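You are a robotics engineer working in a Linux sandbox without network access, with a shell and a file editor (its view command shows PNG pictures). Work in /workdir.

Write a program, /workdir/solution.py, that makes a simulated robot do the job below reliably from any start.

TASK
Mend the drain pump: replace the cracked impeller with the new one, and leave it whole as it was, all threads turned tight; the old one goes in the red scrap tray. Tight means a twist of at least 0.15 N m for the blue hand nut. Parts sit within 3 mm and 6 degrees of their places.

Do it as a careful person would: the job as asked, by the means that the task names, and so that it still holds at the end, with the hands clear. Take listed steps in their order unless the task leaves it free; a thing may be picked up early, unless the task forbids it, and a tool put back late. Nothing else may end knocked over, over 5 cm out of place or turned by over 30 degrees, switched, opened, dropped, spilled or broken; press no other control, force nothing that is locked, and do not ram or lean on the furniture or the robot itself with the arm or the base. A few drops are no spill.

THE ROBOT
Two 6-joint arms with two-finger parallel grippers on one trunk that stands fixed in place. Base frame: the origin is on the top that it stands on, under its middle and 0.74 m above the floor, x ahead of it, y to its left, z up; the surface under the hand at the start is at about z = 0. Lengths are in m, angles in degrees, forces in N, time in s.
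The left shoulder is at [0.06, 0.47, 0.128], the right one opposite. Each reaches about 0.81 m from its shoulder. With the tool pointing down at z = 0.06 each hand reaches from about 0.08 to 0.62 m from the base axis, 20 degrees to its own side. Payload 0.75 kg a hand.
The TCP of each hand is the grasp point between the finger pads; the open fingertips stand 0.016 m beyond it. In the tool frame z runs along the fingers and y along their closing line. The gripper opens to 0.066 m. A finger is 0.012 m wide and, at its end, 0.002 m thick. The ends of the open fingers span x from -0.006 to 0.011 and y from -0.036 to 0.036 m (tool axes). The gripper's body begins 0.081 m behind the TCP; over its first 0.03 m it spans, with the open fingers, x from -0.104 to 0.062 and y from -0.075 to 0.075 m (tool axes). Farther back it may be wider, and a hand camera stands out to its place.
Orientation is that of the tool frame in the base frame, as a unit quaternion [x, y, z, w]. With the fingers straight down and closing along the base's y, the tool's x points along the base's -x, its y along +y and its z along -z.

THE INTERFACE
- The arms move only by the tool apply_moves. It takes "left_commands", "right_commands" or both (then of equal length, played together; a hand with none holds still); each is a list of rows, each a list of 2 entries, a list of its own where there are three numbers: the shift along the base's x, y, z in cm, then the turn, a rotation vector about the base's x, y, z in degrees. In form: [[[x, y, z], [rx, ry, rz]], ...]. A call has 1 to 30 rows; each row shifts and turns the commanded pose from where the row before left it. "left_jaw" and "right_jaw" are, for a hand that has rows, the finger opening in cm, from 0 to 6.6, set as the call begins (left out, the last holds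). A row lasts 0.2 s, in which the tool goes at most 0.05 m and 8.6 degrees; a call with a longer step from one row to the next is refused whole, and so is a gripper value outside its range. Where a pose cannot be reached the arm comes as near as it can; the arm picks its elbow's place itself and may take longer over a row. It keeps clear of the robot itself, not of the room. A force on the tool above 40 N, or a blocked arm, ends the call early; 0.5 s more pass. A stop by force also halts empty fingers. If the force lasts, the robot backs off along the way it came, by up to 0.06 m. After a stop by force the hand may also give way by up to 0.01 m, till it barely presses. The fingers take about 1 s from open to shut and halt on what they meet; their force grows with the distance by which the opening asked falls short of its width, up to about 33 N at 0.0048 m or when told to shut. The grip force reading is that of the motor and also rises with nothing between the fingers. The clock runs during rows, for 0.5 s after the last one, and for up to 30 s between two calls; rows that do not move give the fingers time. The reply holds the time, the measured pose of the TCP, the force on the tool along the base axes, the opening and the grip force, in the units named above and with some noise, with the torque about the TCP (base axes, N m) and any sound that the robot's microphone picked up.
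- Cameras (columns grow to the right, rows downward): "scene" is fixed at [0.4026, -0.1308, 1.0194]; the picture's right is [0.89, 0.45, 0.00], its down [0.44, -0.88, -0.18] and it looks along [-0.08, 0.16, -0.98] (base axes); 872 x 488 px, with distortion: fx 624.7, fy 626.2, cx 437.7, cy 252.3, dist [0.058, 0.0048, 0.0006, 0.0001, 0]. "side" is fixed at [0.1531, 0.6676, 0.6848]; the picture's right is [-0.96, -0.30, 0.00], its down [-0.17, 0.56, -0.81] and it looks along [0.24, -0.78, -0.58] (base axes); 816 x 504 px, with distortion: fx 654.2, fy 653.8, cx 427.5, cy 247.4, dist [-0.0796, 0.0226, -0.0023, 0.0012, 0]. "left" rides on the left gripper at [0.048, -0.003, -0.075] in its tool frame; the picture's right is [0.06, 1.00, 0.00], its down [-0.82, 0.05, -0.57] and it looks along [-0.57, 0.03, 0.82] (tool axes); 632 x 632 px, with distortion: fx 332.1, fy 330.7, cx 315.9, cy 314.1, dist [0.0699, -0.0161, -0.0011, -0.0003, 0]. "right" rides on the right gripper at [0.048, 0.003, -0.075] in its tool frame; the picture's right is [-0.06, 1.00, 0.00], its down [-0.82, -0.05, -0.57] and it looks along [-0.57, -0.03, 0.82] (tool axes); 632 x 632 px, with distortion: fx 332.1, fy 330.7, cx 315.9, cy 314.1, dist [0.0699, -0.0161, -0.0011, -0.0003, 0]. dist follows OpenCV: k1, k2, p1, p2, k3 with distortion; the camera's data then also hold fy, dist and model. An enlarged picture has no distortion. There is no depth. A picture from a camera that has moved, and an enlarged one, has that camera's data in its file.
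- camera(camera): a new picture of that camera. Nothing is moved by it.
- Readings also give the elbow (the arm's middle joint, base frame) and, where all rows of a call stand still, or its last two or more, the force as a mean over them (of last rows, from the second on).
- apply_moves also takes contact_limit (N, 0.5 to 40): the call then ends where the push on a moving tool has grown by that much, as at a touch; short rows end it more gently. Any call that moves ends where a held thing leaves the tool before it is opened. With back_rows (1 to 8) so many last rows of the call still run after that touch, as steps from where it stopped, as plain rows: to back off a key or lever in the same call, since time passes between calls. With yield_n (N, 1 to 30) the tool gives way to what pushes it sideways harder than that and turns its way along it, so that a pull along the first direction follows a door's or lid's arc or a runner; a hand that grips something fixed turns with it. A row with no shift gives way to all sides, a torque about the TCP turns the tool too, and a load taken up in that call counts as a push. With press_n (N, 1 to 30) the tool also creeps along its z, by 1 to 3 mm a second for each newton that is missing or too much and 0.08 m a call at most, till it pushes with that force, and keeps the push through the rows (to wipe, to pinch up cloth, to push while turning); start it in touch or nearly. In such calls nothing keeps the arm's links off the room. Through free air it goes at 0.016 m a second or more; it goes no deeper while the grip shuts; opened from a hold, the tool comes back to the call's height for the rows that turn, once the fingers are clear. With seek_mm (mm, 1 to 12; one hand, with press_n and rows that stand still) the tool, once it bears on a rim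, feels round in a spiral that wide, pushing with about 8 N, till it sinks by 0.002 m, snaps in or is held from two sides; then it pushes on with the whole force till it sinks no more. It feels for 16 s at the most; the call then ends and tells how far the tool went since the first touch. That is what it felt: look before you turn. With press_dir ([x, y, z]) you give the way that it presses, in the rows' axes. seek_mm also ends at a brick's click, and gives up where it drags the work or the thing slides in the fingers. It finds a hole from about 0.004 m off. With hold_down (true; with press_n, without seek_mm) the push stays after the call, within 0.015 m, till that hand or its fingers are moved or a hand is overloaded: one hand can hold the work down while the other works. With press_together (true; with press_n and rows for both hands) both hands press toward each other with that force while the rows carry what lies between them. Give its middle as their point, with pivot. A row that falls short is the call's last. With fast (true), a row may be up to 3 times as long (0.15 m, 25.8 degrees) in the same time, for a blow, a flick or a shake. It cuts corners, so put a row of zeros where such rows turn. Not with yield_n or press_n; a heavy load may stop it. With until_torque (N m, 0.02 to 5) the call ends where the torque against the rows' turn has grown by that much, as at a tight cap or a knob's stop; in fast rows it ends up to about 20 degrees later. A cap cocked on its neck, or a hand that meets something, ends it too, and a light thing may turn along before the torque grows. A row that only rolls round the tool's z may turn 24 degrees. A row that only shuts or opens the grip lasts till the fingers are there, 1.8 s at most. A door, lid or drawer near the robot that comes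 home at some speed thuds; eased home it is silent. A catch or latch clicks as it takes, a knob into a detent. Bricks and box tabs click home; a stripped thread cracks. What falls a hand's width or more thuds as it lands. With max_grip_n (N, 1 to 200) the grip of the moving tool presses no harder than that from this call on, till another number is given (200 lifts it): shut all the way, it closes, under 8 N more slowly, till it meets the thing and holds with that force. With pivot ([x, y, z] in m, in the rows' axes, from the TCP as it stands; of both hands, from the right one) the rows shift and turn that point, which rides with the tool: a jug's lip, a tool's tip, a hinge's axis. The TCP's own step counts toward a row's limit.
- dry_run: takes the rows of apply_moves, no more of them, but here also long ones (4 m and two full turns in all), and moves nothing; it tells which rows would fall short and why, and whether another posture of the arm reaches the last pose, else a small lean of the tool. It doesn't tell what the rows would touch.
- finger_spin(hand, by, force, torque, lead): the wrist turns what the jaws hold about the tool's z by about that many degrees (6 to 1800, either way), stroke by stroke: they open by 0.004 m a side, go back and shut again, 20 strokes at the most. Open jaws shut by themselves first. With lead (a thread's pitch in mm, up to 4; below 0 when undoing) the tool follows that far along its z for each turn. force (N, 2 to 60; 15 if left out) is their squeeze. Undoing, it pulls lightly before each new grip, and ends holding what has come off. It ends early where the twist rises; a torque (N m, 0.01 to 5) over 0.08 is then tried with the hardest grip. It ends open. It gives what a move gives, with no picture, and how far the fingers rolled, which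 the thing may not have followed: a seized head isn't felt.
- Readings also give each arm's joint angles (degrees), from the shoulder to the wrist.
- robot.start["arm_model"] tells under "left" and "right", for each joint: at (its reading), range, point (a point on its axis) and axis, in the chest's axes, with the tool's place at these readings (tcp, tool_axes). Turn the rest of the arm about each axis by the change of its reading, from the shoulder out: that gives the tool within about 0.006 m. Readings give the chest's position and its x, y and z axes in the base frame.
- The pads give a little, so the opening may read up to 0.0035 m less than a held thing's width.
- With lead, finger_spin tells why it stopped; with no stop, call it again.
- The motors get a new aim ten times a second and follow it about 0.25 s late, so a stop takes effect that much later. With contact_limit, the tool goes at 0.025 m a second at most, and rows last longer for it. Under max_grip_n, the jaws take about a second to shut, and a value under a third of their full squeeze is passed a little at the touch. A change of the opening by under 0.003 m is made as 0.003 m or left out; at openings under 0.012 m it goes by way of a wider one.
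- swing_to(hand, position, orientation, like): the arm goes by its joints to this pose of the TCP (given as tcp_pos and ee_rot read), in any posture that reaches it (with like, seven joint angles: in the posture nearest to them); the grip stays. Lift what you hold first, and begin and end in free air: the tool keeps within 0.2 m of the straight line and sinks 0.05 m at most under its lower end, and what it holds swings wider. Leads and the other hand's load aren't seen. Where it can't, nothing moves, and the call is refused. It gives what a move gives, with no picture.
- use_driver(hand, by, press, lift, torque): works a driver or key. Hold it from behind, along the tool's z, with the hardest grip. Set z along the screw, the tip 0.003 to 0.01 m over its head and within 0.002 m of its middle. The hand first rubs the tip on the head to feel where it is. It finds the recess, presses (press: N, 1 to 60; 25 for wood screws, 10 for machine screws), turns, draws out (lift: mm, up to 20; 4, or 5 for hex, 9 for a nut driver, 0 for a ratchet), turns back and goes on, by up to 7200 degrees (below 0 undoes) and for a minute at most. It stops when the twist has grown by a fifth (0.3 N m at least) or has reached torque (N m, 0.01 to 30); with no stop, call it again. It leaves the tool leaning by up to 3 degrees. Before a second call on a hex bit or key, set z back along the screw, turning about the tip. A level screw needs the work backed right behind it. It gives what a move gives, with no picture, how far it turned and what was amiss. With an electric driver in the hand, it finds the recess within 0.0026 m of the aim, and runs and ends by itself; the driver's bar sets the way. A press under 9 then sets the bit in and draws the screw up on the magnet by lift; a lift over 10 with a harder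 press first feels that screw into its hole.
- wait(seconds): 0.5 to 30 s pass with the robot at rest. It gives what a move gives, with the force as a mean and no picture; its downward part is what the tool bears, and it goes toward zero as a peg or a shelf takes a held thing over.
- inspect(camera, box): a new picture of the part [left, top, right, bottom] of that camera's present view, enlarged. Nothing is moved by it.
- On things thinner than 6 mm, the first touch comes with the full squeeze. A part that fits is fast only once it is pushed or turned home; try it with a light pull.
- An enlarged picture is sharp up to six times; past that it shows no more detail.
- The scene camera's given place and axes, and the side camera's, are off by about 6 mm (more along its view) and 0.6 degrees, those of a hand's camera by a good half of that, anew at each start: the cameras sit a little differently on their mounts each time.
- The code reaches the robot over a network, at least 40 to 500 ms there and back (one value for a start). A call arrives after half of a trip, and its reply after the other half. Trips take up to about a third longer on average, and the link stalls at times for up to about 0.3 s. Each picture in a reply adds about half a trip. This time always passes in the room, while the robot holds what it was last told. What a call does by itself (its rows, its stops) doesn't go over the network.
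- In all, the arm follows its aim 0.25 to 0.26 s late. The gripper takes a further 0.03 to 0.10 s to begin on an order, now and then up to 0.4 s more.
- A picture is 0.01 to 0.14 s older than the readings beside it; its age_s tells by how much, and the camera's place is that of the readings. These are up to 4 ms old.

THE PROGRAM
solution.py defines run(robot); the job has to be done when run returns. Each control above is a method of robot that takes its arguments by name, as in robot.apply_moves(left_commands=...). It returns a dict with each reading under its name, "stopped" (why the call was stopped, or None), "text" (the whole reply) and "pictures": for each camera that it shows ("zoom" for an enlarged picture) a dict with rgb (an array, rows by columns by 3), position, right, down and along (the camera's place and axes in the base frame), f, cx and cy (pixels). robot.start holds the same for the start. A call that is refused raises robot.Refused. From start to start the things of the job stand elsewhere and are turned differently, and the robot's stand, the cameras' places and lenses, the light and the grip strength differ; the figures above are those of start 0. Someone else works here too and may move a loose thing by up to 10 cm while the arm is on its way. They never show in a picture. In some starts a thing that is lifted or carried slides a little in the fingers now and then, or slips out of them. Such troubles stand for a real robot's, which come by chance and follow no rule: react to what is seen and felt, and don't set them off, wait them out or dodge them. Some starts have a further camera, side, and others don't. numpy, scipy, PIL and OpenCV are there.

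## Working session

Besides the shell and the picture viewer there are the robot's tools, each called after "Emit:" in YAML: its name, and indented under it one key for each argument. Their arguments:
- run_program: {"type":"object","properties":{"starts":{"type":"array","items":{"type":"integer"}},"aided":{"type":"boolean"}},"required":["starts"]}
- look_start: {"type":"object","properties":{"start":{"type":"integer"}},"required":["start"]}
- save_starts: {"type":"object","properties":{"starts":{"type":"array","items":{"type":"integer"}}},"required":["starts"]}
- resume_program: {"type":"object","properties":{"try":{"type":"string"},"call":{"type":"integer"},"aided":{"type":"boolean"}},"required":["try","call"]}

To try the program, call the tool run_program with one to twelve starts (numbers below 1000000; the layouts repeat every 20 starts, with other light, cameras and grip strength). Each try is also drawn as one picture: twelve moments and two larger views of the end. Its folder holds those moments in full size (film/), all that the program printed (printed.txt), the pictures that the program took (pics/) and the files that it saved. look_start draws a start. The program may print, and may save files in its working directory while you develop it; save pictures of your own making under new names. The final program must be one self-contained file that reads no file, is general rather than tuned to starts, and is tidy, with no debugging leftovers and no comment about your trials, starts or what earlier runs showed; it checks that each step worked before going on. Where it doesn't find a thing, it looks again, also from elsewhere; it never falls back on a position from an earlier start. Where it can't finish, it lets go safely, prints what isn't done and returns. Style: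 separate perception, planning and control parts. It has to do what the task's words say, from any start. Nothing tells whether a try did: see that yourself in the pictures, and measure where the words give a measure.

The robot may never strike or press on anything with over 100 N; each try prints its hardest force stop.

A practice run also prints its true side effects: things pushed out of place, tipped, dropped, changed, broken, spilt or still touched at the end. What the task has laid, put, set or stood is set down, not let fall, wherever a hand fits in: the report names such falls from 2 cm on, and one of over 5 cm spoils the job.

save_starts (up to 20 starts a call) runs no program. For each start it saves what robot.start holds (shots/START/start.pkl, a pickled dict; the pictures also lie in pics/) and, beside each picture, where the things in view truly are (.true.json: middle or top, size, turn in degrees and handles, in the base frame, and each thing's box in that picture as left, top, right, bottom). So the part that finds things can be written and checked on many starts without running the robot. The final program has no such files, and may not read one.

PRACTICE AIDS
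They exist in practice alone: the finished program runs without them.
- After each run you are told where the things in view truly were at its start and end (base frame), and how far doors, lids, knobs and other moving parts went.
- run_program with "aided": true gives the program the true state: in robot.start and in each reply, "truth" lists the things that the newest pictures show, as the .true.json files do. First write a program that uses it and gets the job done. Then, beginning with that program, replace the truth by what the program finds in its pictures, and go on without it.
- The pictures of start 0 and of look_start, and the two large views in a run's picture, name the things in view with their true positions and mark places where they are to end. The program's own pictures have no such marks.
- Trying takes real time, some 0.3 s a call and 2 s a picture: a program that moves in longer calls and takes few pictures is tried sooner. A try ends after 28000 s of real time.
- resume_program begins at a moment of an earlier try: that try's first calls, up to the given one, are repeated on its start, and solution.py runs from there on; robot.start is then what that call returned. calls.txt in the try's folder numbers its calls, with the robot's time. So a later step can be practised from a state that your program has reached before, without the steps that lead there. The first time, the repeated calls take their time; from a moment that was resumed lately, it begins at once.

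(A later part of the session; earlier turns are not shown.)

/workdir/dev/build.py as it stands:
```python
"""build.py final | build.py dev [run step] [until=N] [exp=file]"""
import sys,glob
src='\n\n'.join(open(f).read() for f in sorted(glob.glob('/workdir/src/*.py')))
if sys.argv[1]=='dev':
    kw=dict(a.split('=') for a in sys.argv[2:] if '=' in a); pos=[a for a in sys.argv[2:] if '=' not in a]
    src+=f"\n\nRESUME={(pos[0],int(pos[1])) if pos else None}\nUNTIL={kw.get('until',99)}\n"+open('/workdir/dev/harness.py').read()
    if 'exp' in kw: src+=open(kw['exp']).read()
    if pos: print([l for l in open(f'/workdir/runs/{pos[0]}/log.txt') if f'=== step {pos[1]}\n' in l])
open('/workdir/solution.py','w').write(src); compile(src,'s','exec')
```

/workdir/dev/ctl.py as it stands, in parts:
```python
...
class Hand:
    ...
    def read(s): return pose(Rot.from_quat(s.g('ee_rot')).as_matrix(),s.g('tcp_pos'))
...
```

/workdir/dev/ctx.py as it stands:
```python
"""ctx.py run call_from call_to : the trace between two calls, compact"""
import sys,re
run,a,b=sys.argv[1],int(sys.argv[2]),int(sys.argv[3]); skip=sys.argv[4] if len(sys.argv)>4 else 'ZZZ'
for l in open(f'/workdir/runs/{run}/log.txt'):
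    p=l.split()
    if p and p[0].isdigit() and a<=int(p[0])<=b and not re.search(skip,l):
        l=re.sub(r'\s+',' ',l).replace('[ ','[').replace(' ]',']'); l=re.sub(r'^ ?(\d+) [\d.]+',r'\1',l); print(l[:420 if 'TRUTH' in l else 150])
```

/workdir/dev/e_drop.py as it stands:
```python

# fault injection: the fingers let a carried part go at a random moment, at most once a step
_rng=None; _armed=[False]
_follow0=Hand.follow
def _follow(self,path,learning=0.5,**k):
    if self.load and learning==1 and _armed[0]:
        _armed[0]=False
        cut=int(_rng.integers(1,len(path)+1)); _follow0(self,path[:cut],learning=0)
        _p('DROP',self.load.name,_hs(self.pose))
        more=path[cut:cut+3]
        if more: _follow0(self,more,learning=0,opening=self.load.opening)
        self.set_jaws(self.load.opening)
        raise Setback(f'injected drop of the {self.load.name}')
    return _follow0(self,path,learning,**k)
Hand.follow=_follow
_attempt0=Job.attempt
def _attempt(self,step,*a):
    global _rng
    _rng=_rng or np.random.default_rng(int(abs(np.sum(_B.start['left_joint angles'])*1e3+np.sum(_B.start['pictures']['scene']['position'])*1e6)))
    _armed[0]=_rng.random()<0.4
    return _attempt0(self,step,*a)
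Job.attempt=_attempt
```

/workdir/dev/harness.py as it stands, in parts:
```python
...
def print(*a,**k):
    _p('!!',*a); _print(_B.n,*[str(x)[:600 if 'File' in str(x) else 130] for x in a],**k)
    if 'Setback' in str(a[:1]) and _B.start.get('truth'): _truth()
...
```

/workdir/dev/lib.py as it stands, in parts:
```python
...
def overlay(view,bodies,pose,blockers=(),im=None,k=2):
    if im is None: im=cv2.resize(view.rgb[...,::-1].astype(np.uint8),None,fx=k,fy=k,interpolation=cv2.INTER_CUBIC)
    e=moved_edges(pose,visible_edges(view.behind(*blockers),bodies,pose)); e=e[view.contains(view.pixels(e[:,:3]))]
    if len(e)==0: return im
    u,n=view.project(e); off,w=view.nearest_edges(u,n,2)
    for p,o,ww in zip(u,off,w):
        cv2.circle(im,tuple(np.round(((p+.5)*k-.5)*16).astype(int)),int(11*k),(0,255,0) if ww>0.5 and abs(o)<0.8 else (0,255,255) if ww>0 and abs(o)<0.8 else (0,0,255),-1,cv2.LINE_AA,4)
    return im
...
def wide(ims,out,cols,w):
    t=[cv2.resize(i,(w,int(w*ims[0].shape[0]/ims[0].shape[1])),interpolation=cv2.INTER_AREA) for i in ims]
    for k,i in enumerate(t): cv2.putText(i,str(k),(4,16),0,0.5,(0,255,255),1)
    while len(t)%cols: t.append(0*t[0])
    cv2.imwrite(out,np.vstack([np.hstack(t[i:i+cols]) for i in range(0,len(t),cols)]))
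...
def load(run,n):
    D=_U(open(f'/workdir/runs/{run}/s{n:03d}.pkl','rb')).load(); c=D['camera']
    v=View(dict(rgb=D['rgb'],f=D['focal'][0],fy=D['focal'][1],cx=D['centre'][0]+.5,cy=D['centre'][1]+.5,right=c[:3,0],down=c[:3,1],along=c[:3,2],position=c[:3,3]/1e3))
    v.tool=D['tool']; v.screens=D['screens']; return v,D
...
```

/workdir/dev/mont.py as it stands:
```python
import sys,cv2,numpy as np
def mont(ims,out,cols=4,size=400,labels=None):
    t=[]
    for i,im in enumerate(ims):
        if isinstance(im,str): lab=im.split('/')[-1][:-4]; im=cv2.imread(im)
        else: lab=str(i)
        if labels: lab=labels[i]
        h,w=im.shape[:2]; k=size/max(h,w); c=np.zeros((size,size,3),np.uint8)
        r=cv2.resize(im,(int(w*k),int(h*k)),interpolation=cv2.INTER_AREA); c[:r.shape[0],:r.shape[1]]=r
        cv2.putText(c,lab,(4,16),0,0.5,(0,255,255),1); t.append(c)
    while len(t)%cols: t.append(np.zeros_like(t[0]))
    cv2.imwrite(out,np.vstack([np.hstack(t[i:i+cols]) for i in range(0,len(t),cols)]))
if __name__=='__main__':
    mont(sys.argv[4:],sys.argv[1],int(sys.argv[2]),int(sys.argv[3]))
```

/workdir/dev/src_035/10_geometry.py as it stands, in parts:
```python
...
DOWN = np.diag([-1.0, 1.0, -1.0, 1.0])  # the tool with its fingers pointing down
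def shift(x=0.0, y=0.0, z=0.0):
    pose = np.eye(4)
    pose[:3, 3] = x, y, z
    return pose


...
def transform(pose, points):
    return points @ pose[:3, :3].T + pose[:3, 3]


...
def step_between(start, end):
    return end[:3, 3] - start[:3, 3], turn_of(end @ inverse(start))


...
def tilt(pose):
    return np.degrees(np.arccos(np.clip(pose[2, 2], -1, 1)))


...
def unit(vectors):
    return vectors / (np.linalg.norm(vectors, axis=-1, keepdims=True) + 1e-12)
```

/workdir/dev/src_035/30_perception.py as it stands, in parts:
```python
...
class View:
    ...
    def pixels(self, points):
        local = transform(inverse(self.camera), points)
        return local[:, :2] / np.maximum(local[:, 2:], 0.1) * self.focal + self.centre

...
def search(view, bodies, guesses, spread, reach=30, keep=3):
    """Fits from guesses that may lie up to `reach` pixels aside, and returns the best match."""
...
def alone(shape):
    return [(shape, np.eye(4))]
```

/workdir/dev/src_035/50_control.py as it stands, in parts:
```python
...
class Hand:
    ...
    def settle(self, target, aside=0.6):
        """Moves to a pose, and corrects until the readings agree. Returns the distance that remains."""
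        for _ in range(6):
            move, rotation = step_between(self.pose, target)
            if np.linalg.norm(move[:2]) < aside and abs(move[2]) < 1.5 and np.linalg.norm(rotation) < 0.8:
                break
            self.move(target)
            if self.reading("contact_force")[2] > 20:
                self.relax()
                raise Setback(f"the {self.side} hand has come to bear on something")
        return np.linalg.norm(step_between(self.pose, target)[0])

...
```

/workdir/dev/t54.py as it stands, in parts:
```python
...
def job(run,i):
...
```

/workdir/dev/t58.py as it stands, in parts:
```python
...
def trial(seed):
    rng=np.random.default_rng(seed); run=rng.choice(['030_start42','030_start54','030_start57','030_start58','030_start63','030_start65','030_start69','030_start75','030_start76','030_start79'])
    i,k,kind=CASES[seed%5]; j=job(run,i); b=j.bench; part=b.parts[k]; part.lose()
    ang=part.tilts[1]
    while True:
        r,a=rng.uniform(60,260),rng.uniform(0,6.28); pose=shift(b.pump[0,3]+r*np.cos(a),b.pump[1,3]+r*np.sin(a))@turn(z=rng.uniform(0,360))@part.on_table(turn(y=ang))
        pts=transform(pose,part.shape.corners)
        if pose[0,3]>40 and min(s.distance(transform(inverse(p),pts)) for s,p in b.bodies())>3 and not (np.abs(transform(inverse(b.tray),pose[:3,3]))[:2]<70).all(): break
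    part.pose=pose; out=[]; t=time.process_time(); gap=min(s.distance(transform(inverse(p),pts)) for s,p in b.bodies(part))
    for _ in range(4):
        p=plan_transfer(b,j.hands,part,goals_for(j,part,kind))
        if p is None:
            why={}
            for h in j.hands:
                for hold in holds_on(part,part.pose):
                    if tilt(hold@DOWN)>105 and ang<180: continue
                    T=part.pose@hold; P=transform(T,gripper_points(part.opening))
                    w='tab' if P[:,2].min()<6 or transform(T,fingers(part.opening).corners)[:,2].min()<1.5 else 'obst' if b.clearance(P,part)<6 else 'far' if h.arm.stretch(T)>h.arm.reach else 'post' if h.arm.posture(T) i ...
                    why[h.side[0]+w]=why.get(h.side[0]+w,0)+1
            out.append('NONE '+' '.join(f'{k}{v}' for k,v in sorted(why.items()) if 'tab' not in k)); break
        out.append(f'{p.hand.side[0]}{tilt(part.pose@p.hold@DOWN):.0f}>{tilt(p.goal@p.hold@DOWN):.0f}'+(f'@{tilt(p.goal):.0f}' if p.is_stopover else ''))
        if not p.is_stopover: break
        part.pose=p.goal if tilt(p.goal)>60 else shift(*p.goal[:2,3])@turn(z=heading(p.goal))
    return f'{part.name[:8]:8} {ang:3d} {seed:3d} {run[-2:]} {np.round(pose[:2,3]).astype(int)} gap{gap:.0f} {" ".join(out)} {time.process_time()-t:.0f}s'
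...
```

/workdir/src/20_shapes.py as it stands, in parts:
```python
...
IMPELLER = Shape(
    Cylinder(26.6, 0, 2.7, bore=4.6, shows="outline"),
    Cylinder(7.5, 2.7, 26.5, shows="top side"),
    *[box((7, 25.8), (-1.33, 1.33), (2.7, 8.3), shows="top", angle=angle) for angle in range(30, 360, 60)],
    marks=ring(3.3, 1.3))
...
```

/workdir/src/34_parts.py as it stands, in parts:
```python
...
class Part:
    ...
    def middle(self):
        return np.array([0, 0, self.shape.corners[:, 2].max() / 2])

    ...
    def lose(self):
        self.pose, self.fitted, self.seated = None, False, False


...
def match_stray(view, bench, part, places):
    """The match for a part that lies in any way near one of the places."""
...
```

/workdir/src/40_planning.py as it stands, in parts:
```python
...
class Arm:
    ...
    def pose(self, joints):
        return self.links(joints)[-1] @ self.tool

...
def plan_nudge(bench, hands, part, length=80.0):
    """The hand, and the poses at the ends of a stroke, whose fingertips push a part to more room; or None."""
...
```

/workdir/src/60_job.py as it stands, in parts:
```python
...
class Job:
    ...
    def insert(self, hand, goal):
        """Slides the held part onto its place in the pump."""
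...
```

```bash
cd /workdir && cat > dev/t70.py <<'E'
import sys,time; sys.path.insert(0,'/workdir/dev')
from t54 import *
ims=[]
for run,ns in (('036_start80',(81,83)),('036_start82',(64,66)),('036_start86',(46,52))):
    j=job(run,5); b=j.bench; part=b.old_impeller; part.lose()
    for n in ns:
        v,D=load(run,n); g=D['guesses'][0]; place=shift(*transform(g,part.middle)[:2])
        t=time.process_time(); m=match_stray(v,b,part,[place])
        print(run,n,f'q{m.quality:.2f} n{m.samples} tilt{tilt(m.pose):.0f}',m.pose[:3,3],'old q',round(D['match'].quality,2),f'{time.process_time()-t:.1f}s')
        im=overlay(v,alone(part.shape),m.pose); c=(v.pixels(transform(m.pose,part.middle[None]))[0]*2).astype(int)
        im=cv2.copyMakeBorder(im,200,200,200,200,0); ims.append(im[c[1]:c[1]+400,c[0]:c[0]+400])
wide(ims,'/workdir/v/m.png',3,400)
E
python3 dev/t70.py
```

```text
036_start80 81 q0.90 n137 tilt132 [521.93 165.41  25.37] old q 0.91 0.9s
036_start80 83 q0.92 n120 tilt132 [524.33 163.22  25.75] old q 0.14 1.1s
036_start82 64 q0.89 n128 tilt131 [ 296.92 -169.09   26.03] old q 0.88 2.5s
036_start82 66 q0.92 n117 tilt131 [ 297.87 -169.32   20.84] old q 0.75 0.6s
036_start86 46 q0.86 n164 tilt132 [470.24   7.13  23.89] old q 0.58 2.3s
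036_start86 52 q0.89 n165 tilt133 [471.11   6.15  22.02] old q 0.43 1.8s
```

View /workdir/v/m.png

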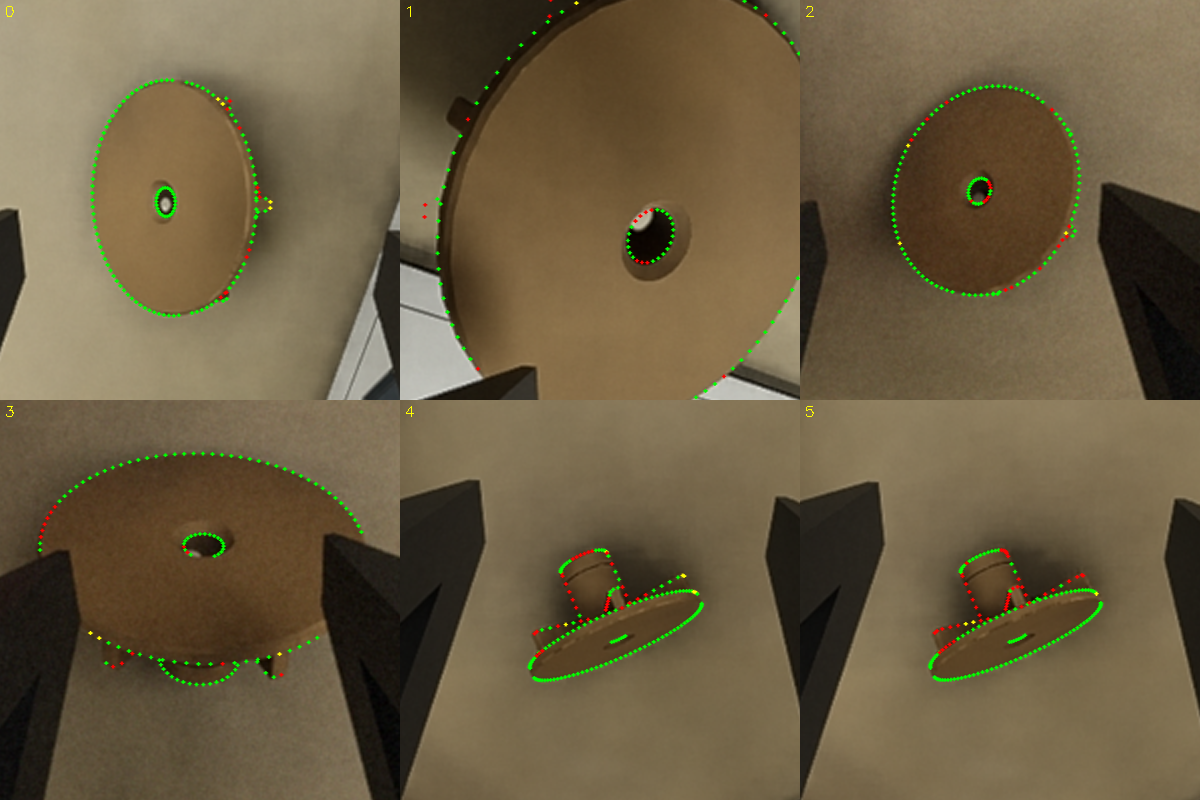

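```bash
cd /workdir && cat > dev/t71.py <<'E'
import sys,time,re; sys.path.insert(0,'/workdir/dev')
from lib import *
from multiprocessing import Pool
def one(run):
    out=[]
    for l in open(f'/workdir/runs/{run}/log.txt'):
        m=re.search(r'search#(\d+) IMPELLER',l)
        if not m: continue
        v,D=load(run,int(m[1])); r=search(v,D['bodies'],D['guesses'],D['spread'],D['reach'],D['keep']); o=D['match']
        d=step_between(o.pose,r.pose); out.append((o.quality,r.quality,np.linalg.norm(d[0]),np.linalg.norm(d[1][:2]),run,int(m[1])))
    return out
if __name__=='__main__':
    runs=sorted(os.path.basename(r) for r in glob.glob('/workdir/runs/034_*'))
    with Pool(2) as P: R=sum(P.map(one,runs),[])
    print(len(R)); 
    for r in R:
        if r[0]>0.55 and (abs(r[0]-r[1])>0.04 or r[2]>0.4): print(np.round(r[:4],2),r[4:])
E
time python3 dev/t71.py
```

```text
226
[ 0.93  0.47  9.36 21.73] ('034_start100', 8)
[ 0.96  0.44 13.91  3.86] ('034_start100', 9)
[ 0.9   0.86  1.04 20.94] ('034_start101', 8)
[ 0.58  0.52  4.15 20.67] ('034_start101', 9)
[0.9  0.84 3.05 3.77] ('034_start102', 8)
[0.78 0.55 8.56 8.08] ('034_start102', 9)
[0.97 0.83 2.37 3.84] ('034_start103', 7)
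[0.89 0.84 2.5  2.77] ('034_start103', 8)
[0.96 0.9  4.37 3.73] ('034_start104', 9)
[0.89 0.89 2.08 2.13] ('034_start104', 10)
[ 0.89  0.84  1.76 17.69] ('034_start105', 7)
[ 0.59  0.82 24.15  1.35] ('034_start105', 8)
[ 0.92  0.86  2.77 19.62] ('034_start106', 8)
[ 0.55  0.85 24.72  3.11] ('034_start106', 9)
[ 0.84  0.89 11.22 19.19] ('034_start107', 8)
[ 0.89  0.87  3.17 20.08] ('034_start107', 9)
[ 0.66  0.8  16.86 19.26] ('034_start108', 7)
[ 0.59  0.8  23.73  2.63] ('034_start108', 8)
[ 0.89  0.83  0.76 18.34] ('034_start109', 7)
[ 0.71  0.83 17.01 22.16] ('034_start109', 8)
[ 0.66  0.82 18.17  1.58] ('034_start109', 41)
[ 0.57  0.48  4.57 23.55] ('034_start109', 42)
[ 0.69  0.85 16.02 20.28] ('034_start110', 7)
[ 0.6   0.85 21.25 17.4 ] ('034_start110', 8)
[ 0.9   0.86  4.67 20.73] ('034_start110', 41)
[ 0.62  0.85 21.46  6.52] ('034_start110', 42)
[0.91 0.86 3.24 2.18] ('034_start111', 8)
real	0m47.030s
user	1m23.696s
sys	0m0.476s
```

```bash
cd /workdir && python3 - <<'E'
s=open('dev/t58.py').read()
s=s.replace("for _ in range(4):\n        p=plan_transfer","for _ in range(6):\n        p=plan_transfer")
s=s.replace("""        if p is None:
            why={}""","""        if p is None:
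            n=plan_nudge(b,j.hands,part)
            if n is not None:
                w=unit((n[2]-n[1])[:3,3]); part.pose=shift(*w*80)@part.pose; out.append(f'nudge{n[0].side[0]}{np.degrees(np.arctan2(w[1],w[0])):.0f}/{tilt(n[1]@DOWN):.0f}'); continue
            why={}""")
open('dev/t58.py','w').write(s)
E
time python3 dev/t58.py 0 100 | grep -E 'nudge|NONE'
```

```text
cover    117   1 63 [157 180] gap37 nudgel-120/0 nudgel90/0 nudgel-90/0 nudgel90/0 nudgel-90/0 nudgel90/0 14s
cover    117   6 63 [207 179] gap17 nudgel-120/0 nudgel120/0 nudgel-90/0 nudgel90/0 nudgel-90/0 nudgel90/0 15s
cover    117  11 54 [ 64 116] gap13 nudgel-60/15 nudgel-60/15 r37>45@35 l24>24 3s
cover    117  21 58 [534  64] gap13 nudgel-120/30 nudgel-90/30 r32>50@35 l16>16 5s
cover    117  26 76 [383 112] gap18 NONE lobst12 robst12 2s
cover    117  31 65 [380  62] gap5 NONE lobst12 robst12 3s
cover    117  36 58 [457  -3] gap11 nudger90/15 nudgel-90/0 nudger90/15 nudgel-90/0 nudger90/15 nudgel-90/0 13s
cover    117  41 69 [416 267] gap32 nudgel60/0 nudgel90/0 nudgel90/0 nudgel180/15 l37>45@35 l0>0 6s
cover    117  46 65 [ 64 107] gap38 nudgel-30/0 l27>55@35 l0>0 4s
cover    117  56 58 [362 281] gap55 nudgel30/0 l32>50@35 l0>0 2s
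cover    117  61 63 [400  99] gap40 nudgel-90/30 nudger90/15 nudgel-90/30 nudger90/15 nudgel-90/30 nudger90/15 15s
cover    117  66 79 [355 -41] gap20 nudger60/15 NONE lobst12 robst12 7s
cover    117  76 65 [ 176 -113] gap28 nudger30/0 r22>22@117 l27>55@35 l0>0 5s
cover    117  81 42 [384  14] gap6 NONE lobst12 robst12 5s
cover    117  91 75 [ 441 -189] gap15 nudger150/0 nudger150/0 nudger180/15 r27>55@35 r24>24 6s
cover    117  96 76 [ 193 -121] gap35 nudger120/0 nudgel-60/0 nudger120/0 nudgel-60/0 nudger120/0 nudgel-60/0 8s
cracked  132  13 76 [358  26] gap16 NONE lobst1 robst1 7s
cracked  132  18 76 [ 52 -46] gap7 NONE lobst1 robst1 3s
cracked  132  33 76 [425 -60] gap37 nudger-90/15 r17>17@132 r42>45@45 r0>0 3s
cracked  132  53 75 [304 172] gap21 nudgel-150/30 nudgel-90/15 l17>17@132 l42>45@45 r0>0 5s
cracked  132  63 63 [331 183] gap9 nudgel-60/30 NONE lobst1 robst1 11s
cracked  132  73 76 [256 166] gap21 nudgel0/30 l42>45@45 r0>0 3s
cracked  132  83 75 [328 189] gap27 NONE lobst1 robst1 4s
cracked  132  93 79 [130 138] gap12 NONE lobst1 robst1 3s
cracked  132  98 58 [537 189] gap7 NONE lobst1 robst1 4s
hand nut  90  10 75 [374 -46] gap21 NONE lobst24 robst24 5s
hand nut  90  60 54 [233 128] gap8 NONE lobst24 robst24 6s
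hand nut  90  80 79 [357 121] gap5 NONE lobst24 robst24 6s
new impe 132   4 75 [409 -12] gap15 NONE lobst1 robst1 4s
new impe 132  39 79 [323 -79] gap74 nudger180/0 nudger180/0 r42>45@45 l8>8 4s
new impe 132  44 69 [175 158] gap27 NONE lobst1 robst1 1s
new impe 132  79 54 [ 58 -11] gap6 NONE lobst1 robst1 7s
new impe 132  84 69 [ 268 -140] gap26 nudger180/0 r17>17@132 r42>45@45 l16>16 7s
new impe 132  94 42 [278 182] gap31 nudgel-150/30 l42>45@45 l0>0 4s
sieve    127   2 76 [317 -72] gap18 nudger-120/30 r37>45@45 l0>0 3s
sieve    127  22 75 [425 116] gap23 NONE lobst5 robst5 3s
sieve    127  27 42 [373 127] gap8 NONE lobst5 robst5 3s
sieve    127  37 54 [ 55 145] gap56 nudgel-60/0 NONE lobst5 robst5 5s
sieve    127  52 79 [202 109] gap11 NONE lobst5 robst5 3s
sieve    127  57 42 [368 -87] gap51 nudger-120/15 r37>45@45 r16>16 2s
sieve    127  67 75 [252  35] gap8 NONE lobst5 robst5 3s
sieve    127  87 69 [262 -77] gap60 nudger-150/0 r37>45@45 l16>16 1s
sieve    127  92 63 [316 187] gap7 NONE lobst5 robst5 3s
sieve    127  97 54 [171   7] gap7 NONE lobst5 robst5 5s
real	2m44.759s
user	5m19.983s
sys	0m2.514s
```

```bash
cd /workdir && python3 dev/build.py dev exp=dev/e_drop.py
```

```text
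(no output)
```

Emit:
run_program:
  starts: [52,73,80,81,82,84,86,88,91,94,97,98]
  aided: true

```text
start 52: the program ran to its end; ended at 1446 s after 834 calls; force stops 0; side effects: none; picture: runs/037_start52/film.png
truly, at the start (base frame, m): new impeller middle [0.127, 0.081, 0.014], turned 35.0 degrees; fluff sieve middle [0.28, 0.1, 0.103], turned -90.0 degrees; pump cover middle [0.28, 0.1, 0.121], turned -90.0 degrees; blue hand nut middle [0.28, 0.166, 0.113], turned -90.0 degrees; blue hand nut middle [0.28, 0.034, 0.113], turned -90.0 degrees; red scrap tray top [0.28, -0.24, 0.003], turned -90.0 degrees; red scrap tray middle [0.28, -0.24, 0.018], turned -90.0 degrees; leaflet middle [0.526, 0.021, 0.133], turned -108.0 degrees
truly, at the end (base frame, m): new impeller middle [0.28, 0.099, 0.092], turned 30.0 degrees; fluff sieve middle [0.279, 0.1, 0.103], turned -95.0 degrees; pump cover middle [0.281, 0.1, 0.121], turned -90.0 degrees; blue hand nut middle [0.28, 0.166, 0.113], turned -41.0 degrees; blue hand nut middle [0.28, 0.034, 0.113], turned 19.0 degrees; cracked impeller middle [0.284, -0.25, 0.018], turned -156.0 degrees; red scrap tray top [0.28, -0.24, 0.003], turned -90.0 degrees; red scrap tray middle [0.28, -0.24, 0.018], turned -90.0 degrees
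226 Setback: injected drop of the cover.
266 Setback: injected drop of the sieve.
341 Setback: injected drop of the new impeller.
401 Setback: injected drop of the sieve.
496 Setback: the hand nut isn't where it was.
528 Setback: injected drop of the hand nut.
834 DONE

start 73: the program ran to its end; ended at 1274 s after 959 calls; force stops 0; side effects: none; picture: runs/037_start73/film.png
truly, at the start (base frame, m): new impeller middle [0.322, -0.026, 0.014], turned -43.0 degrees; fluff sieve middle [0.28, 0.1, 0.103], turned -90.0 degrees; pump cover middle [0.28, 0.1, 0.121], turned -90.0 degrees; blue hand nut middle [0.28, 0.166, 0.113], turned -90.0 degrees; blue hand nut middle [0.28, 0.034, 0.113], turned -90.0 degrees; red scrap tray top [0.28, -0.24, 0.003], turned -90.0 degrees; red scrap tray middle [0.28, -0.24, 0.018], turned -90.0 degrees; leaflet middle [0.565, -0.02, 0.133], turned -85.0 degrees
truly, at the end (base frame, m): new impeller middle [0.28, 0.1, 0.092], turned -32.0 degrees; fluff sieve middle [0.28, 0.1, 0.103], turned -90.0 degrees; pump cover middle [0.28, 0.101, 0.121], turned -90.0 degrees; blue hand nut middle [0.28, 0.166, 0.113], turned -129.0 degrees; blue hand nut middle [0.28, 0.034, 0.113], turned -86.0 degrees; cracked impeller middle [0.277, -0.24, 0.018], turned -150.0 degrees; red scrap tray top [0.28, -0.24, 0.003], turned -90.0 degrees; red scrap tray middle [0.28, -0.24, 0.018], turned -90.0 degrees
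213 Setback: injected drop of the hand nut.
497 Setback: the left hand was held up (stopped in row 2 (left hand): the held thing left the tool; the commanded pose is now the meas
531 Setback: injected drop of the cover.
754 Setback: injected drop of the hand nut.
959 DONE

start 80: the program ran to its end; ended at 1314 s after 757 calls; force stops 0; side effects: none; picture: runs/037_start80/film.png
truly, at the start (base frame, m): new impeller middle [0.47, -0.011, 0.014], turned -56.0 degrees; fluff sieve middle [0.33, 0.05, 0.103], turned -90.0 degrees; pump cover middle [0.33, 0.05, 0.121], turned -90.0 degrees; blue hand nut middle [0.33, 0.116, 0.113], turned -90.0 degrees; blue hand nut middle [0.33, -0.016, 0.113], turned -90.0 degrees; red scrap tray top [0.441, -0.142, 0.003], turned -90.0 degrees; red scrap tray middle [0.441, -0.142, 0.018], turned -90.0 degrees
truly, at the end (base frame, m): new impeller middle [0.47, -0.011, 0.014], turned -56.0 degrees; fluff sieve middle [0.23, 0.039, 0.015], turned -107.0 degrees; pump cover middle [0.435, 0.098, 0.025], turned -140.0 degrees; blue hand nut middle [0.249, 0.14, 0.013], turned -89.0 degrees; blue hand nut middle [0.135, 0.002, 0.013], turned 19.0 degrees; cracked impeller middle [0.339, 0.073, 0.102], turned 14.0 degrees; red scrap tray top [0.441, -0.142, 0.003], turned -90.0 degrees; red scrap tray middle [0.441, -0.142, 0.018], turned -90.0 degrees
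109 Setback: injected drop of the hand nut.
206 Setback: injected drop of the hand nut.
247 Setback: injected drop of the cover.
274 Setback: the cover isn't where it was.
354 Setback: injected drop of the sieve.
398 Setback: injected drop of the cracked impeller.
449 Setback: the cracked impeller is nowhere to be seen.
501 Setback: the cracked impeller is nowhere to be seen.
553 Setback: the cracked impeller is nowhere to be seen.
602 Setback: the cracked impeller is nowhere to be seen.
651 Setback: the cracked impeller is nowhere to be seen.
703 Setback: the cracked impeller is nowhere to be seen.
756 Setback: the cracked impeller is nowhere to be seen.
757 FAILED at step 5

start 81: the program ran to its end; ended at 596 s after 436 calls; force stops 0; side effects: dp old was dropped, not set down; picture: runs/037_start81/film.png
truly, at the start (base frame, m): new impeller middle [0.227, -0.075, 0.014], turned 140.0 degrees; fluff sieve middle [0.33, 0.05, 0.103], turned -90.0 degrees; pump cover middle [0.33, 0.05, 0.121], turned -90.0 degrees; blue hand nut middle [0.33, 0.116, 0.113], turned -90.0 degrees; blue hand nut middle [0.33, -0.016, 0.113], turned -90.0 degrees; red scrap tray top [0.417, -0.151, 0.003], turned 41.0 degrees; red scrap tray middle [0.417, -0.151, 0.018], turned 41.0 degrees
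truly, at the end (base frame, m): new impeller middle [0.227, -0.075, 0.014], turned 140.0 degrees; fluff sieve middle [0.078, 0.049, 0.015], turned -47.0 degrees; pump cover middle [0.323, 0.261, 0.027], turned -90.0 degrees; blue hand nut middle [0.183, 0.182, 0.013], turned -158.0 degrees; blue hand nut middle [0.141, -0.016, 0.013], turned -159.0 degrees; cracked impeller middle [0.35, -0.074, 0.014], turned 151.0 degrees; red scrap tray top [0.417, -0.152, 0.003], turned 41.0 degrees; red scrap tray middle [0.417, -0.152, 0.018], turned 41.0 degrees; leaflet middle [0.657, -0.02, 0.133], turned -83.0 degrees
276 Setback: injected drop of the sieve.
323 Setback: injected drop of the cracked impeller.
339 Setback: no hand could take the cracked impeller to its place from where it lay.
355 Setback: no hand could take the cracked impeller to its place from where it lay.
371 Setback: no hand could take the cracked impeller to its place from where it lay.
387 Setback: no hand could take the cracked impeller to its place from where it lay.
403 Setback: no hand could take the cracked impeller to its place from where it lay.
419 Setback: no hand could take the cracked impeller to its place from where it lay.
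435 Setback: no hand could take the cracked impeller to its place from where it lay.
436 FAILED at step 5

start 82: the program ran to its end; ended at 1376 s after 858 calls; force stops 0; side effects: none; picture: runs/037_start82/film.png
truly, at the start (base frame, m): new impeller middle [0.097, -0.111, 0.014], turned 160.0 degrees; fluff sieve middle [0.28, 0.05, 0.103], turned -90.0 degrees; pump cover middle [0.28, 0.05, 0.121], turned -90.0 degrees; blue hand nut middle [0.28, 0.116, 0.113], turned -90.0 degrees; blue hand nut middle [0.28, -0.016, 0.113], turned -90.0 degrees; red scrap tray top [0.28, -0.29, 0.003], turned -90.0 degrees; red scrap tray middle [0.28, -0.29, 0.018], turned -90.0 degrees; leaflet middle [0.66, 0.093, 0.133], turned -88.0 degrees
truly, at the end (base frame, m): new impeller middle [0.28, 0.049, 0.092], turned 151.0 degrees; fluff sieve middle [0.28, 0.049, 0.103], turned -89.0 degrees; pump cover middle [0.28, 0.05, 0.121], turned -90.0 degrees; blue hand nut middle [0.28, 0.116, 0.113], turned 49.0 degrees; blue hand nut middle [0.28, -0.016, 0.113], turned -154.0 degrees; cracked impeller middle [0.275, -0.291, 0.018], turned -118.0 degrees; red scrap tray top [0.28, -0.29, 0.003], turned -90.0 degrees; red scrap tray middle [0.28, -0.29, 0.018], turned -90.0 degrees
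104 Setback: injected drop of the hand nut.
230 Setback: injected drop of the hand nut.
349 Setback: injected drop of the cracked impeller.
413 Setback: injected drop of the new impeller.
858 DONE

start 84: the program ran to its end; ended at 825 s after 627 calls; force stops 0; side effects: none; picture: runs/037_start84/film.png
truly, at the start (base frame, m): new impeller middle [0.406, -0.033, 0.014], turned -80.0 degrees; fluff sieve middle [0.33, 0.05, 0.103], turned -90.0 degrees; pump cover middle [0.33, 0.05, 0.121], turned -90.0 degrees; blue hand nut middle [0.33, 0.116, 0.113], turned -90.0 degrees; blue hand nut middle [0.33, -0.016, 0.113], turned -90.0 degrees; red scrap tray top [0.261, -0.156, 0.003], turned 116.0 degrees; red scrap tray middle [0.261, -0.156, 0.018], turned 116.0 degrees; leaflet middle [0.604, 0.085, 0.133], turned -87.0 degrees
truly, at the end (base frame, m): new impeller middle [0.33, 0.051, 0.092], turned -150.0 degrees; fluff sieve middle [0.329, 0.05, 0.103], turned -68.0 degrees; pump cover middle [0.331, 0.051, 0.121], turned -90.0 degrees; blue hand nut middle [0.104, -0.156, 0.013], turned 56.0 degrees; blue hand nut middle [0.163, -0.058, 0.013], turned -148.0 degrees; cracked impeller middle [0.262, -0.156, 0.018], turned -140.0 degrees; red scrap tray top [0.262, -0.158, 0.003], turned 117.0 degrees; red scrap tray middle [0.262, -0.158, 0.018], turned 117.0 degrees
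105 Setback: injected drop of the hand nut.
195 Setback: injected drop of the hand nut.
275 Setback: injected drop of the sieve.
419 Setback: injected drop of the sieve.
495 Setback: injected drop of the cover.
549 Setback: the left hand was held up (out of reach).
560 Setback: the left hand was held up (out of reach).
571 Setback: the left hand was held up (out of reach).
582 Setback: the left hand was held up (out of reach).
593 Setback: the left hand was held up (out of reach).
604 Setback: the left hand was held up (out of reach).
615 Setback: the left hand was held up (out of reach).
626 Setback: the left hand was held up (out of reach).
627 FAILED at step 9

start 86: the program ran to its end; ended at 1091 s after 826 calls; force stops 0; side effects: none; picture: runs/037_start86/film.png
truly, at the start (base frame, m): new impeller middle [0.237, -0.052, 0.014], turned 159.0 degrees; fluff sieve middle [0.33, 0.0, 0.103], turned -90.0 degrees; pump cover middle [0.33, 0.0, 0.121], turned -90.0 degrees; blue hand nut middle [0.33, 0.066, 0.113], turned -90.0 degrees; blue hand nut middle [0.33, -0.066, 0.113], turned -90.0 degrees; red scrap tray top [0.439, -0.184, 0.003], turned -97.0 degrees; red scrap tray middle [0.439, -0.184, 0.018], turned -97.0 degrees; leaflet middle [0.677, 0.112, 0.133], turned -88.0 degrees
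truly, at the end (base frame, m): new impeller middle [0.33, 0.0, 0.092], turned -148.0 degrees; fluff sieve middle [0.331, 0.0, 0.103], turned -93.0 degrees; pump cover middle [0.331, 0.001, 0.121], turned -91.0 degrees; blue hand nut middle [0.33, 0.066, 0.113], turned 123.0 degrees; blue hand nut middle [0.33, -0.066, 0.113], turned -125.0 degrees; cracked impeller middle [0.444, -0.186, 0.018], turned 173.0 degrees; red scrap tray top [0.439, -0.185, 0.003], turned -96.0 degrees; red scrap tray middle [0.439, -0.185, 0.018], turned -96.0 degrees
103 Setback: injected drop of the hand nut.
272 Setback: injected drop of the sieve.
314 Setback: injected drop of the cracked impeller.
372 Setback: the cracked impeller isn't where it was.
826 DONE

start 88: the program ran to its end; ended at 645 s after 462 calls; force stops 0; side effects: dp new is still touched; picture: runs/037_start88/film.png
truly, at the start (base frame, m): new impeller middle [0.1, 0.106, 0.014], turned -21.0 degrees; fluff sieve middle [0.23, 0.1, 0.103], turned -90.0 degrees; pump cover middle [0.23, 0.1, 0.121], turned -90.0 degrees; blue hand nut middle [0.23, 0.166, 0.113], turned -90.0 degrees; blue hand nut middle [0.23, 0.034, 0.113], turned -90.0 degrees; red scrap tray top [0.23, -0.24, 0.003], turned -90.0 degrees; leaflet middle [0.48, 0.2, 0.133], turned -104.0 degrees; red scrap tray middle [0.23, -0.24, 0.018], turned -90.0 degrees
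truly, at the end (base frame, m): new impeller middle [0.095, 0.105, 0.014], turned 124.0 degrees; fluff sieve middle [0.323, 0.38, 0.015], turned -91.0 degrees; pump cover middle [0.404, -0.159, 0.027], turned -90.0 degrees; blue hand nut middle [0.355, 0.195, 0.013], turned 179.0 degrees; blue hand nut middle [0.281, 0.301, 0.013], turned -16.0 degrees; cracked impeller middle [0.229, -0.245, 0.018], turned -153.0 degrees; red scrap tray top [0.23, -0.24, 0.003], turned -90.0 degrees; red scrap tray middle [0.23, -0.24, 0.018], turned -90.0 degrees; leaflet middle [0.48, 0.2, 0.133], turned -104.0 degrees
94 Setback: injected drop of the hand nut.
328 Setback: injected drop of the new impeller.
347 Setback: the left hand has come to bear on something.
369 Setback: no hand could take the new impeller to its place from where it lay.
389 Setback: the left hand has come to bear on something.
411 Setback: no hand could take the new impeller to its place from where it lay.
430 Setback: the left hand has come to bear on something.
446 Setback: the left hand has come to bear on something.
461 Setback: the left hand has come to bear on something.
462 FAILED at step 6

start 91: the program ran to its end; ended at 699 s after 432 calls; force stops 0; side effects: dp old was dropped, not set down; picture: runs/037_start91/film.png
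truly, at the start (base frame, m): new impeller middle [0.155, 0.133, 0.014], turned 165.0 degrees; fluff sieve middle [0.28, 0.1, 0.103], turned -90.0 degrees; pump cover middle [0.28, 0.1, 0.121], turned -90.0 degrees; blue hand nut middle [0.28, 0.166, 0.113], turned -90.0 degrees; blue hand nut middle [0.28, 0.034, 0.113], turned -90.0 degrees; red scrap tray top [0.28, -0.24, 0.003], turned -90.0 degrees; red scrap tray middle [0.28, -0.24, 0.018], turned -90.0 degrees; leaflet middle [0.62, -0.031, 0.133], turned -79.0 degrees
truly, at the end (base frame, m): new impeller middle [0.205, 0.087, 0.014], turned -103.0 degrees; fluff sieve middle [0.362, 0.381, 0.015], turned -91.0 degrees; pump cover middle [0.503, 0.32, 0.027], turned -91.0 degrees; blue hand nut middle [0.402, 0.259, 0.013], turned -164.0 degrees; blue hand nut middle [0.283, 0.301, 0.013], turned -15.0 degrees; cracked impeller middle [0.277, -0.242, 0.018], turned -158.0 degrees; red scrap tray top [0.28, -0.24, 0.003], turned -90.0 degrees; red scrap tray middle [0.28, -0.24, 0.018], turned -90.0 degrees
305 Setback: injected drop of the cracked impeller.
340 Setback: injected drop of the new impeller.
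353 Setback: no hand could take the new impeller to its place from where it lay.
366 Setback: no hand could take the new impeller to its place from where it lay.
379 Setback: no hand could take the new impeller to its place from where it lay.
392 Setback: no hand could take the new impeller to its place from where it lay.
405 Setback: no hand could take the new impeller to its place from where it lay.
418 Setback: no hand could take the new impeller to its place from where it lay.
431 Setback: no hand could take the new impeller to its place from where it lay.
432 FAILED at step 6

start 94: the program ran to its end; ended at 1085 s after 840 calls; force stops 0; side effects: none; picture: runs/037_start94/film.png
truly, at the start (base frame, m): new impeller middle [0.152, -0.047, 0.014], turned -173.0 degrees; fluff sieve middle [0.18, 0.1, 0.103], turned -90.0 degrees; pump cover middle [0.18, 0.1, 0.121], turned -90.0 degrees; blue hand nut middle [0.18, 0.166, 0.113], turned -90.0 degrees; blue hand nut middle [0.18, 0.034, 0.113], turned -90.0 degrees; red scrap tray top [0.18, -0.24, 0.003], turned -90.0 degrees; leaflet middle [0.512, 0.081, 0.133], turned -78.0 degrees; red scrap tray middle [0.18, -0.24, 0.018], turned -90.0 degrees
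truly, at the end (base frame, m): new impeller middle [0.18, 0.101, 0.092], turned -150.0 degrees; fluff sieve middle [0.179, 0.1, 0.103], turned -83.0 degrees; pump cover middle [0.18, 0.099, 0.121], turned -90.0 degrees; blue hand nut middle [0.18, 0.166, 0.113], turned -115.0 degrees; blue hand nut middle [0.18, 0.034, 0.113], turned -14.0 degrees; cracked impeller middle [0.183, -0.236, 0.018], turned -150.0 degrees; red scrap tray top [0.18, -0.24, 0.003], turned -90.0 degrees; red scrap tray middle [0.18, -0.24, 0.018], turned -90.0 degrees
225 Setback: injected drop of the cover.
277 Setback: injected drop of the sieve.
343 Setback: injected drop of the cracked impeller.
420 Setback: injected drop of the new impeller.
840 DONE

start 97: the program ran to its end; ended at 1193 s after 750 calls; force stops 0; side effects: none; picture: runs/037_start97/film.png
truly, at the start (base frame, m): new impeller middle [0.305, -0.084, 0.014], turned -148.0 degrees; fluff sieve middle [0.23, 0.1, 0.103], turned -90.0 degrees; pump cover middle [0.23, 0.1, 0.121], turned -90.0 degrees; blue hand nut middle [0.23, 0.166, 0.113], turned -90.0 degrees; blue hand nut middle [0.23, 0.034, 0.113], turned -90.0 degrees; red scrap tray top [0.23, -0.24, 0.003], turned -90.0 degrees; red scrap tray middle [0.23, -0.24, 0.018], turned -90.0 degrees; leaflet middle [0.549, 0.016, 0.133], turned -72.0 degrees
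truly, at the end (base frame, m): new impeller middle [0.23, 0.099, 0.092], turned -90.0 degrees; fluff sieve middle [0.23, 0.101, 0.103], turned -127.0 degrees; pump cover middle [0.423, 0.369, 0.026], turned -52.0 degrees; blue hand nut middle [0.147, 0.299, 0.013], turned 15.0 degrees; blue hand nut middle [0.33, 0.3, 0.013], turned -22.0 degrees; cracked impeller middle [0.235, -0.239, 0.018], turned 123.0 degrees; red scrap tray top [0.23, -0.24, 0.003], turned -90.0 degrees; leaflet middle [0.55, 0.016, 0.133], turned -72.0 degrees; red scrap tray middle [0.23, -0.24, 0.018], turned -90.0 degrees
104 Setback: injected drop of the hand nut.
232 Setback: injected drop of the cover.
275 Setback: injected drop of the sieve.
321 Setback: injected drop of the cracked impeller.
449 Setback: injected drop of the sieve.
511 Setback: no hand could take the cover to its place from where it lay.
532 Setback: the cover isn't where it was.
572 Setback: the cover is nowhere to be seen.
605 Setback: no hand could take the cover to its place from where it lay.
641 Setback: the cover isn't where it was.
677 Setback: the cover isn't where it was.
713 Setback: the cover isn't where it was.
749 Setback: the cover isn't where it was.
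750 FAILED at step 8

start 98: the program ran to its end; ended at 1075 s after 799 calls; force stops 0; side effects: none; picture: runs/037_start98/film.png
truly, at the start (base frame, m): new impeller middle [0.431, 0.03, 0.014], turned -37.0 degrees; fluff sieve middle [0.33, 0.1, 0.103], turned -90.0 degrees; pump cover middle [0.33, 0.1, 0.121], turned -90.0 degrees; blue hand nut middle [0.33, 0.166, 0.113], turned -90.0 degrees; blue hand nut middle [0.33, 0.034, 0.113], turned -90.0 degrees; red scrap tray top [0.33, -0.111, 0.003], turned -6.0 degrees; red scrap tray middle [0.33, -0.111, 0.018], turned -6.0 degrees
truly, at the end (base frame, m): new impeller middle [0.33, 0.099, 0.092], turned 31.0 degrees; fluff sieve middle [0.33, 0.1, 0.103], turned -90.0 degrees; pump cover middle [0.331, 0.099, 0.121], turned -90.0 degrees; blue hand nut middle [0.33, 0.166, 0.113], turned -19.0 degrees; blue hand nut middle [0.33, 0.034, 0.113], turned 17.0 degrees; cracked impeller middle [0.333, -0.112, 0.018], turned -159.0 degrees; red scrap tray top [0.33, -0.111, 0.003], turned -6.0 degrees
99 Setback: injected drop of the hand nut.
421 Setback: injected drop of the cover.
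484 Setback: injected drop of the hand nut.
799 DONE
```

```bash
cd /workdir && python3 dev/ctx.py 037_start84 530 562 'step miss|search' | cut -c1-220; echo; python3 dev/ctx.py 037_start88 328 392 'search' | cut -c1-260
```

```text
531 settle miss [0.2 -0.1 0.9] [-0.2 -0. -0.1] 
532 corr [0.2 0.1 0.3] [-1.2 0.9 0.] -3.4 at [332.3 49.4 175.8] lean[0. 0.2] yaw2 held [-0.7 -0.2 -53.4] r[-0.3 0. -1.9] 
532 > feel_in left w=27.1 
543 corr [0.5 0.2 0.1] [-1.2 1. -0.] -3.5 at [333.2 50.3 147.3] lean[0.2 -0.1] yaw2 held [-0.6 -0. -53.2] r[-0. -0.1 -2.] 
543 > let_go 
546 > check_seated left w=43.1 cover 
547 corr [0.4 0.2 -0.] [-1.2 1. 0.] -3.4 at [332.3 51.6 162.4] lean[0.1 0.1] yaw2 
547 === step 9 
547 > fasten hand nut 
547 > put_on hand nut 
547 > fetch hand nut 
547 > reach_for hand nut 
547 plan ('left', '[100.4 -152.7 19.8] lean[33.7 -21.8] yaw-33', '->', '[145.2 60. 25.5] lean[-31.2 0.] yaw-0', True) 
547 > make_ready left w=43.1 
549 !! Setback: the left hand was held up (out of reach). 
550 TRUTH [('impeller', [330, 51, 92], -150.0, 0), ('ff sieve', [329, 50, 103], -68.0, 0), ('mp cover', [331, 51, 121], -90.0, 0), ('hand nut', [104, -156, 13], 56.0, 90), ('hand nut', [163, -58, 13], -148.0, 0), ('impel
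550 > free_hands 
555 travel left [290. 470.1 300.] lean[0. 0.] yaw0 miss [1.4 1.6 -4.7] bias [-0.1 -0.1 0.9 -0.1 -0.9 -0.4] 
556 > fasten hand nut 
556 > put_on hand nut 
556 > fetch hand nut 
556 > reach_for hand nut 
556 plan ('left', '[100.4 -152.7 19.8] lean[33.7 -21.8] yaw-33', '->', '[145.2 60. 25.5] lean[-31.2 0.] yaw-0', True) 
556 > make_ready left w=43.1 
556 > align left w=43.1 
556 > look_from_near left w=43.1 
558 travel left [311.5 49.8 195.] lean[0. 0.] yaw0 miss [1.4 -0.1 -1.4] bias [-0.4 -1.5 -0.9 -0.1 0.5 -0.4] 
559 corr [0.3 0.2 -0.] [-1.1 1.1 0.] -3.3 at [312.8 49.6 193.6] lean[-0.1 0.3] yaw0 
560 !! Setback: the left hand was held up (out of reach). 
561 TRUTH [('impeller', [330, 51, 92], -150.0, 0), ('ff sieve', [329, 50, 103], -68.0, 0), ('mp cover', [331, 51, 121], -90.0, 0), ('hand nut', [104, -156, 13], 56.0, 90), ('hand nut', [163, -58, 13], -148.0, 0), ('impel
561 > free_hands 

328 !! Setback: injected drop of the new impeller. 
329 TRUTH [('impeller', [103, 106, 14], 148.0, 132), ('ff sieve', [323, 380, 15], -91.0, 0), ('mp cover', [404, -159, 27], -90.0, 0), ('hand nut', [355, 195, 13], 179.0, 90), ('hand nut', [281, 301, 13], -16.0, 0), ('impeller', [229, -245, 18], -153.0, 0), ('r
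329 > free_hands 
334 travel left [290. 470.1 300.] lean[0. 0.] yaw0 miss [2.1 2.3 -3.3] bias [-0.2 -0.6 -0.3 0.1 0.2 -0.2] 
334 > put_on new impeller 
334 > fetch new impeller 
334 > reach_for new impeller 
335 > finds_at new impeller 
335 > make_ready left w=42.9 
335 > align left w=42.9 
335 > look_from_near left w=42.9 
337 travel left [206.1 101.3 195.] lean[0. 0.] yaw0 miss [0. -1.2 1.3] bias [0.2 -1.2 -0.4 0.1 -0.2 0.1] 
338 corr [0.7 0.2 -1.7] [1. -2.7 0.] 1.9 at [207.9 99.9 195.4] lean[0.2 -0.4] yaw1 
338 > look_from_near left w=42.9 
340 travel left [86. 108. 110.] lean[0. 0.] yaw0 miss [0.3 0.1 -2.8] bias [0.1 -1. -0.1 0.1 -0.2 0.1] 
341 plan ('left', '[92.8 108.9 20.5] lean[16.8 2.8] yaw9', '->', '[92.7 200. 20.6] lean[16.8 0.] yaw0', True) 
341 > make_ready left w=42.9 
343 travel left [92.8 108.9 65.5] lean[16.8 2.8] yaw9 miss [-0.3 2.5 -0.7] bias [0.2 -1. -0.3 -0.4 0.1 0.2] 
347 !! Setback: the left hand has come to bear on something. 
348 TRUTH [('impeller', [104, 105, 14], 149.0, 133), ('ff sieve', [323, 380, 15], -91.0, 0), ('mp cover', [404, -159, 27], -90.0, 0), ('hand nut', [355, 195, 13], 179.0, 90), ('hand nut', [281, 301, 13], -16.0, 0), ('impeller', [229, -245, 18], -153.0, 0), ('r
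348 > free_hands 
353 travel left [290. 470.1 300.] lean[0. 0.] yaw0 miss [2.2 1.8 -2.7] bias [-0.2 -0.5 -0.4 0.1 0.1 -0.4] 
353 > put_on new impeller 
353 > fetch new impeller 
353 > reach_for new impeller 
353 plan None 
353 > nudge new impeller 
353 > make_ready left w=42.9 
353 > align left w=42.9 
353 > look_from_near left w=42.9 
355 travel left [206.1 101.3 195.] lean[0. 0.] yaw0 miss [0.1 -1.6 0.6] bias [0. -1.1 -0.5 -0. -0.2 -0.1] 
356 corr [0.2 -0. -3.] [1.2 -2.7 0.] 1.9 at [205.7 99.6 194.3] lean[0.1 -0.2] yaw0 
359 travel left [115.8 70.1 83.6] lean[0. 0.] yaw120 miss [-0. -0.5 2.] bias [0. -1.1 -0.4 0.1 -0. -0.2] 
360 settle miss [-1. -0.3 0.6] [-0.2 0.2 -0.1] 
361 step miss [-0.9 -0.7 0.4] z 75.9 F [0.3 -0.3 1.8] 
362 step miss [-0.4 -1.1 0.6] z 67.5 F [1. -1.4 2.8] 
363 step miss [-0.2 -0.7 0.6] z 58.8 F [0.2 -1.2 2.3] 
364 step miss [-0.1 -0. 0.1] z 49.7 F [0.8 -1.9 2.2] 
365 step miss [0.1 -0.8 0.5] z 41.4 F [-0.4 -1.4 2.3] 
366 step miss [0.2 -0.3 -0.7] z 31.5 F [0.6 -0.5 1.6] 
367 step miss [-0. -0.3 0.2] z 23.8 F [0.5 -0.2 1.9] 
368 step miss [0.9 -2.2 3.3] z 26.9 F [1.1 -6.7 -1.1] 
369 !! Setback: no hand could take the new impeller to its place from where it lay. 
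370 TRUTH [('impeller', [57, 166, 14], 136.0, 132), ('ff sieve', [323, 380, 15], -91.0, 0), ('mp cover', [404, -159, 27], -90.0, 0), ('hand nut', [355, 195, 13], 179.0, 90), ('hand nut', [281, 301, 13], -16.0, 0), ('impeller', [229, -245, 18], -153.0, 0), ('ra
370 > free_hands 
376 travel left [290. 470.1 300.] lean[0. 0.] yaw0 miss [2.1 0.9 -1.8] bias [-0.2 -0.6 -0.3 0.1 0.2 -0.1] 
376 > put_on new impeller 
376 > fetch new impeller 
376 > reach_for new impeller 
377 > finds_at new impeller 
377 > make_ready left w=42.9 
377 > align left w=42.9 
377 > look_from_near left w=42.9 
379 travel left [206.1 101.3 195.] lean[0. 0.] yaw0 miss [-0. -0.5 1.1] bias [0.1 -1.1 -0.4 0.1 -0.1 0.2] 
380 corr [0.1 -0.2 -1.7] [1. -2.7 0.] 1.8 at [205.9 100.7 197.4] lean[-0.1 -0.5] yaw0 
380 > look_from_near left w=42.9 
382 travel left [36. 174. 110.] lean[0. 0.] yaw0 miss [-1. 0.8 -4.] bias [0. -0.8 -0.2 0.2 0.2 -0.2] 
383 plan ('left', '[43.9 163.1 17.8] lean[26.9 28.4] yaw47', '->', '[101.7 202.9 39.6] lean[-20.3 -35.1] yaw60', True) 
383 > make_ready left w=42.9 
385 travel left [43.9 163.1 62.8] lean[26.9 28.4] yaw47 miss [-0.4 -0.4 1.1] bias [-0. -1.3 -0.1 -0.2 0. 0.3] 
389 !! Setback: the left hand has come to bear on something. 
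390 TRUTH [('impeller', [57, 166, 14], 136.0, 133), ('ff sieve', [323, 380, 15], -91.0, 0), ('mp cover', [404, -159, 27], -90.0, 0), ('hand nut', [355, 195, 13], 179.0, 90), ('hand nut', [281, 301, 13], -16.0, 0), ('impeller', [229, -245, 18], -153.0, 0), ('ra
390 > free_hands 
```

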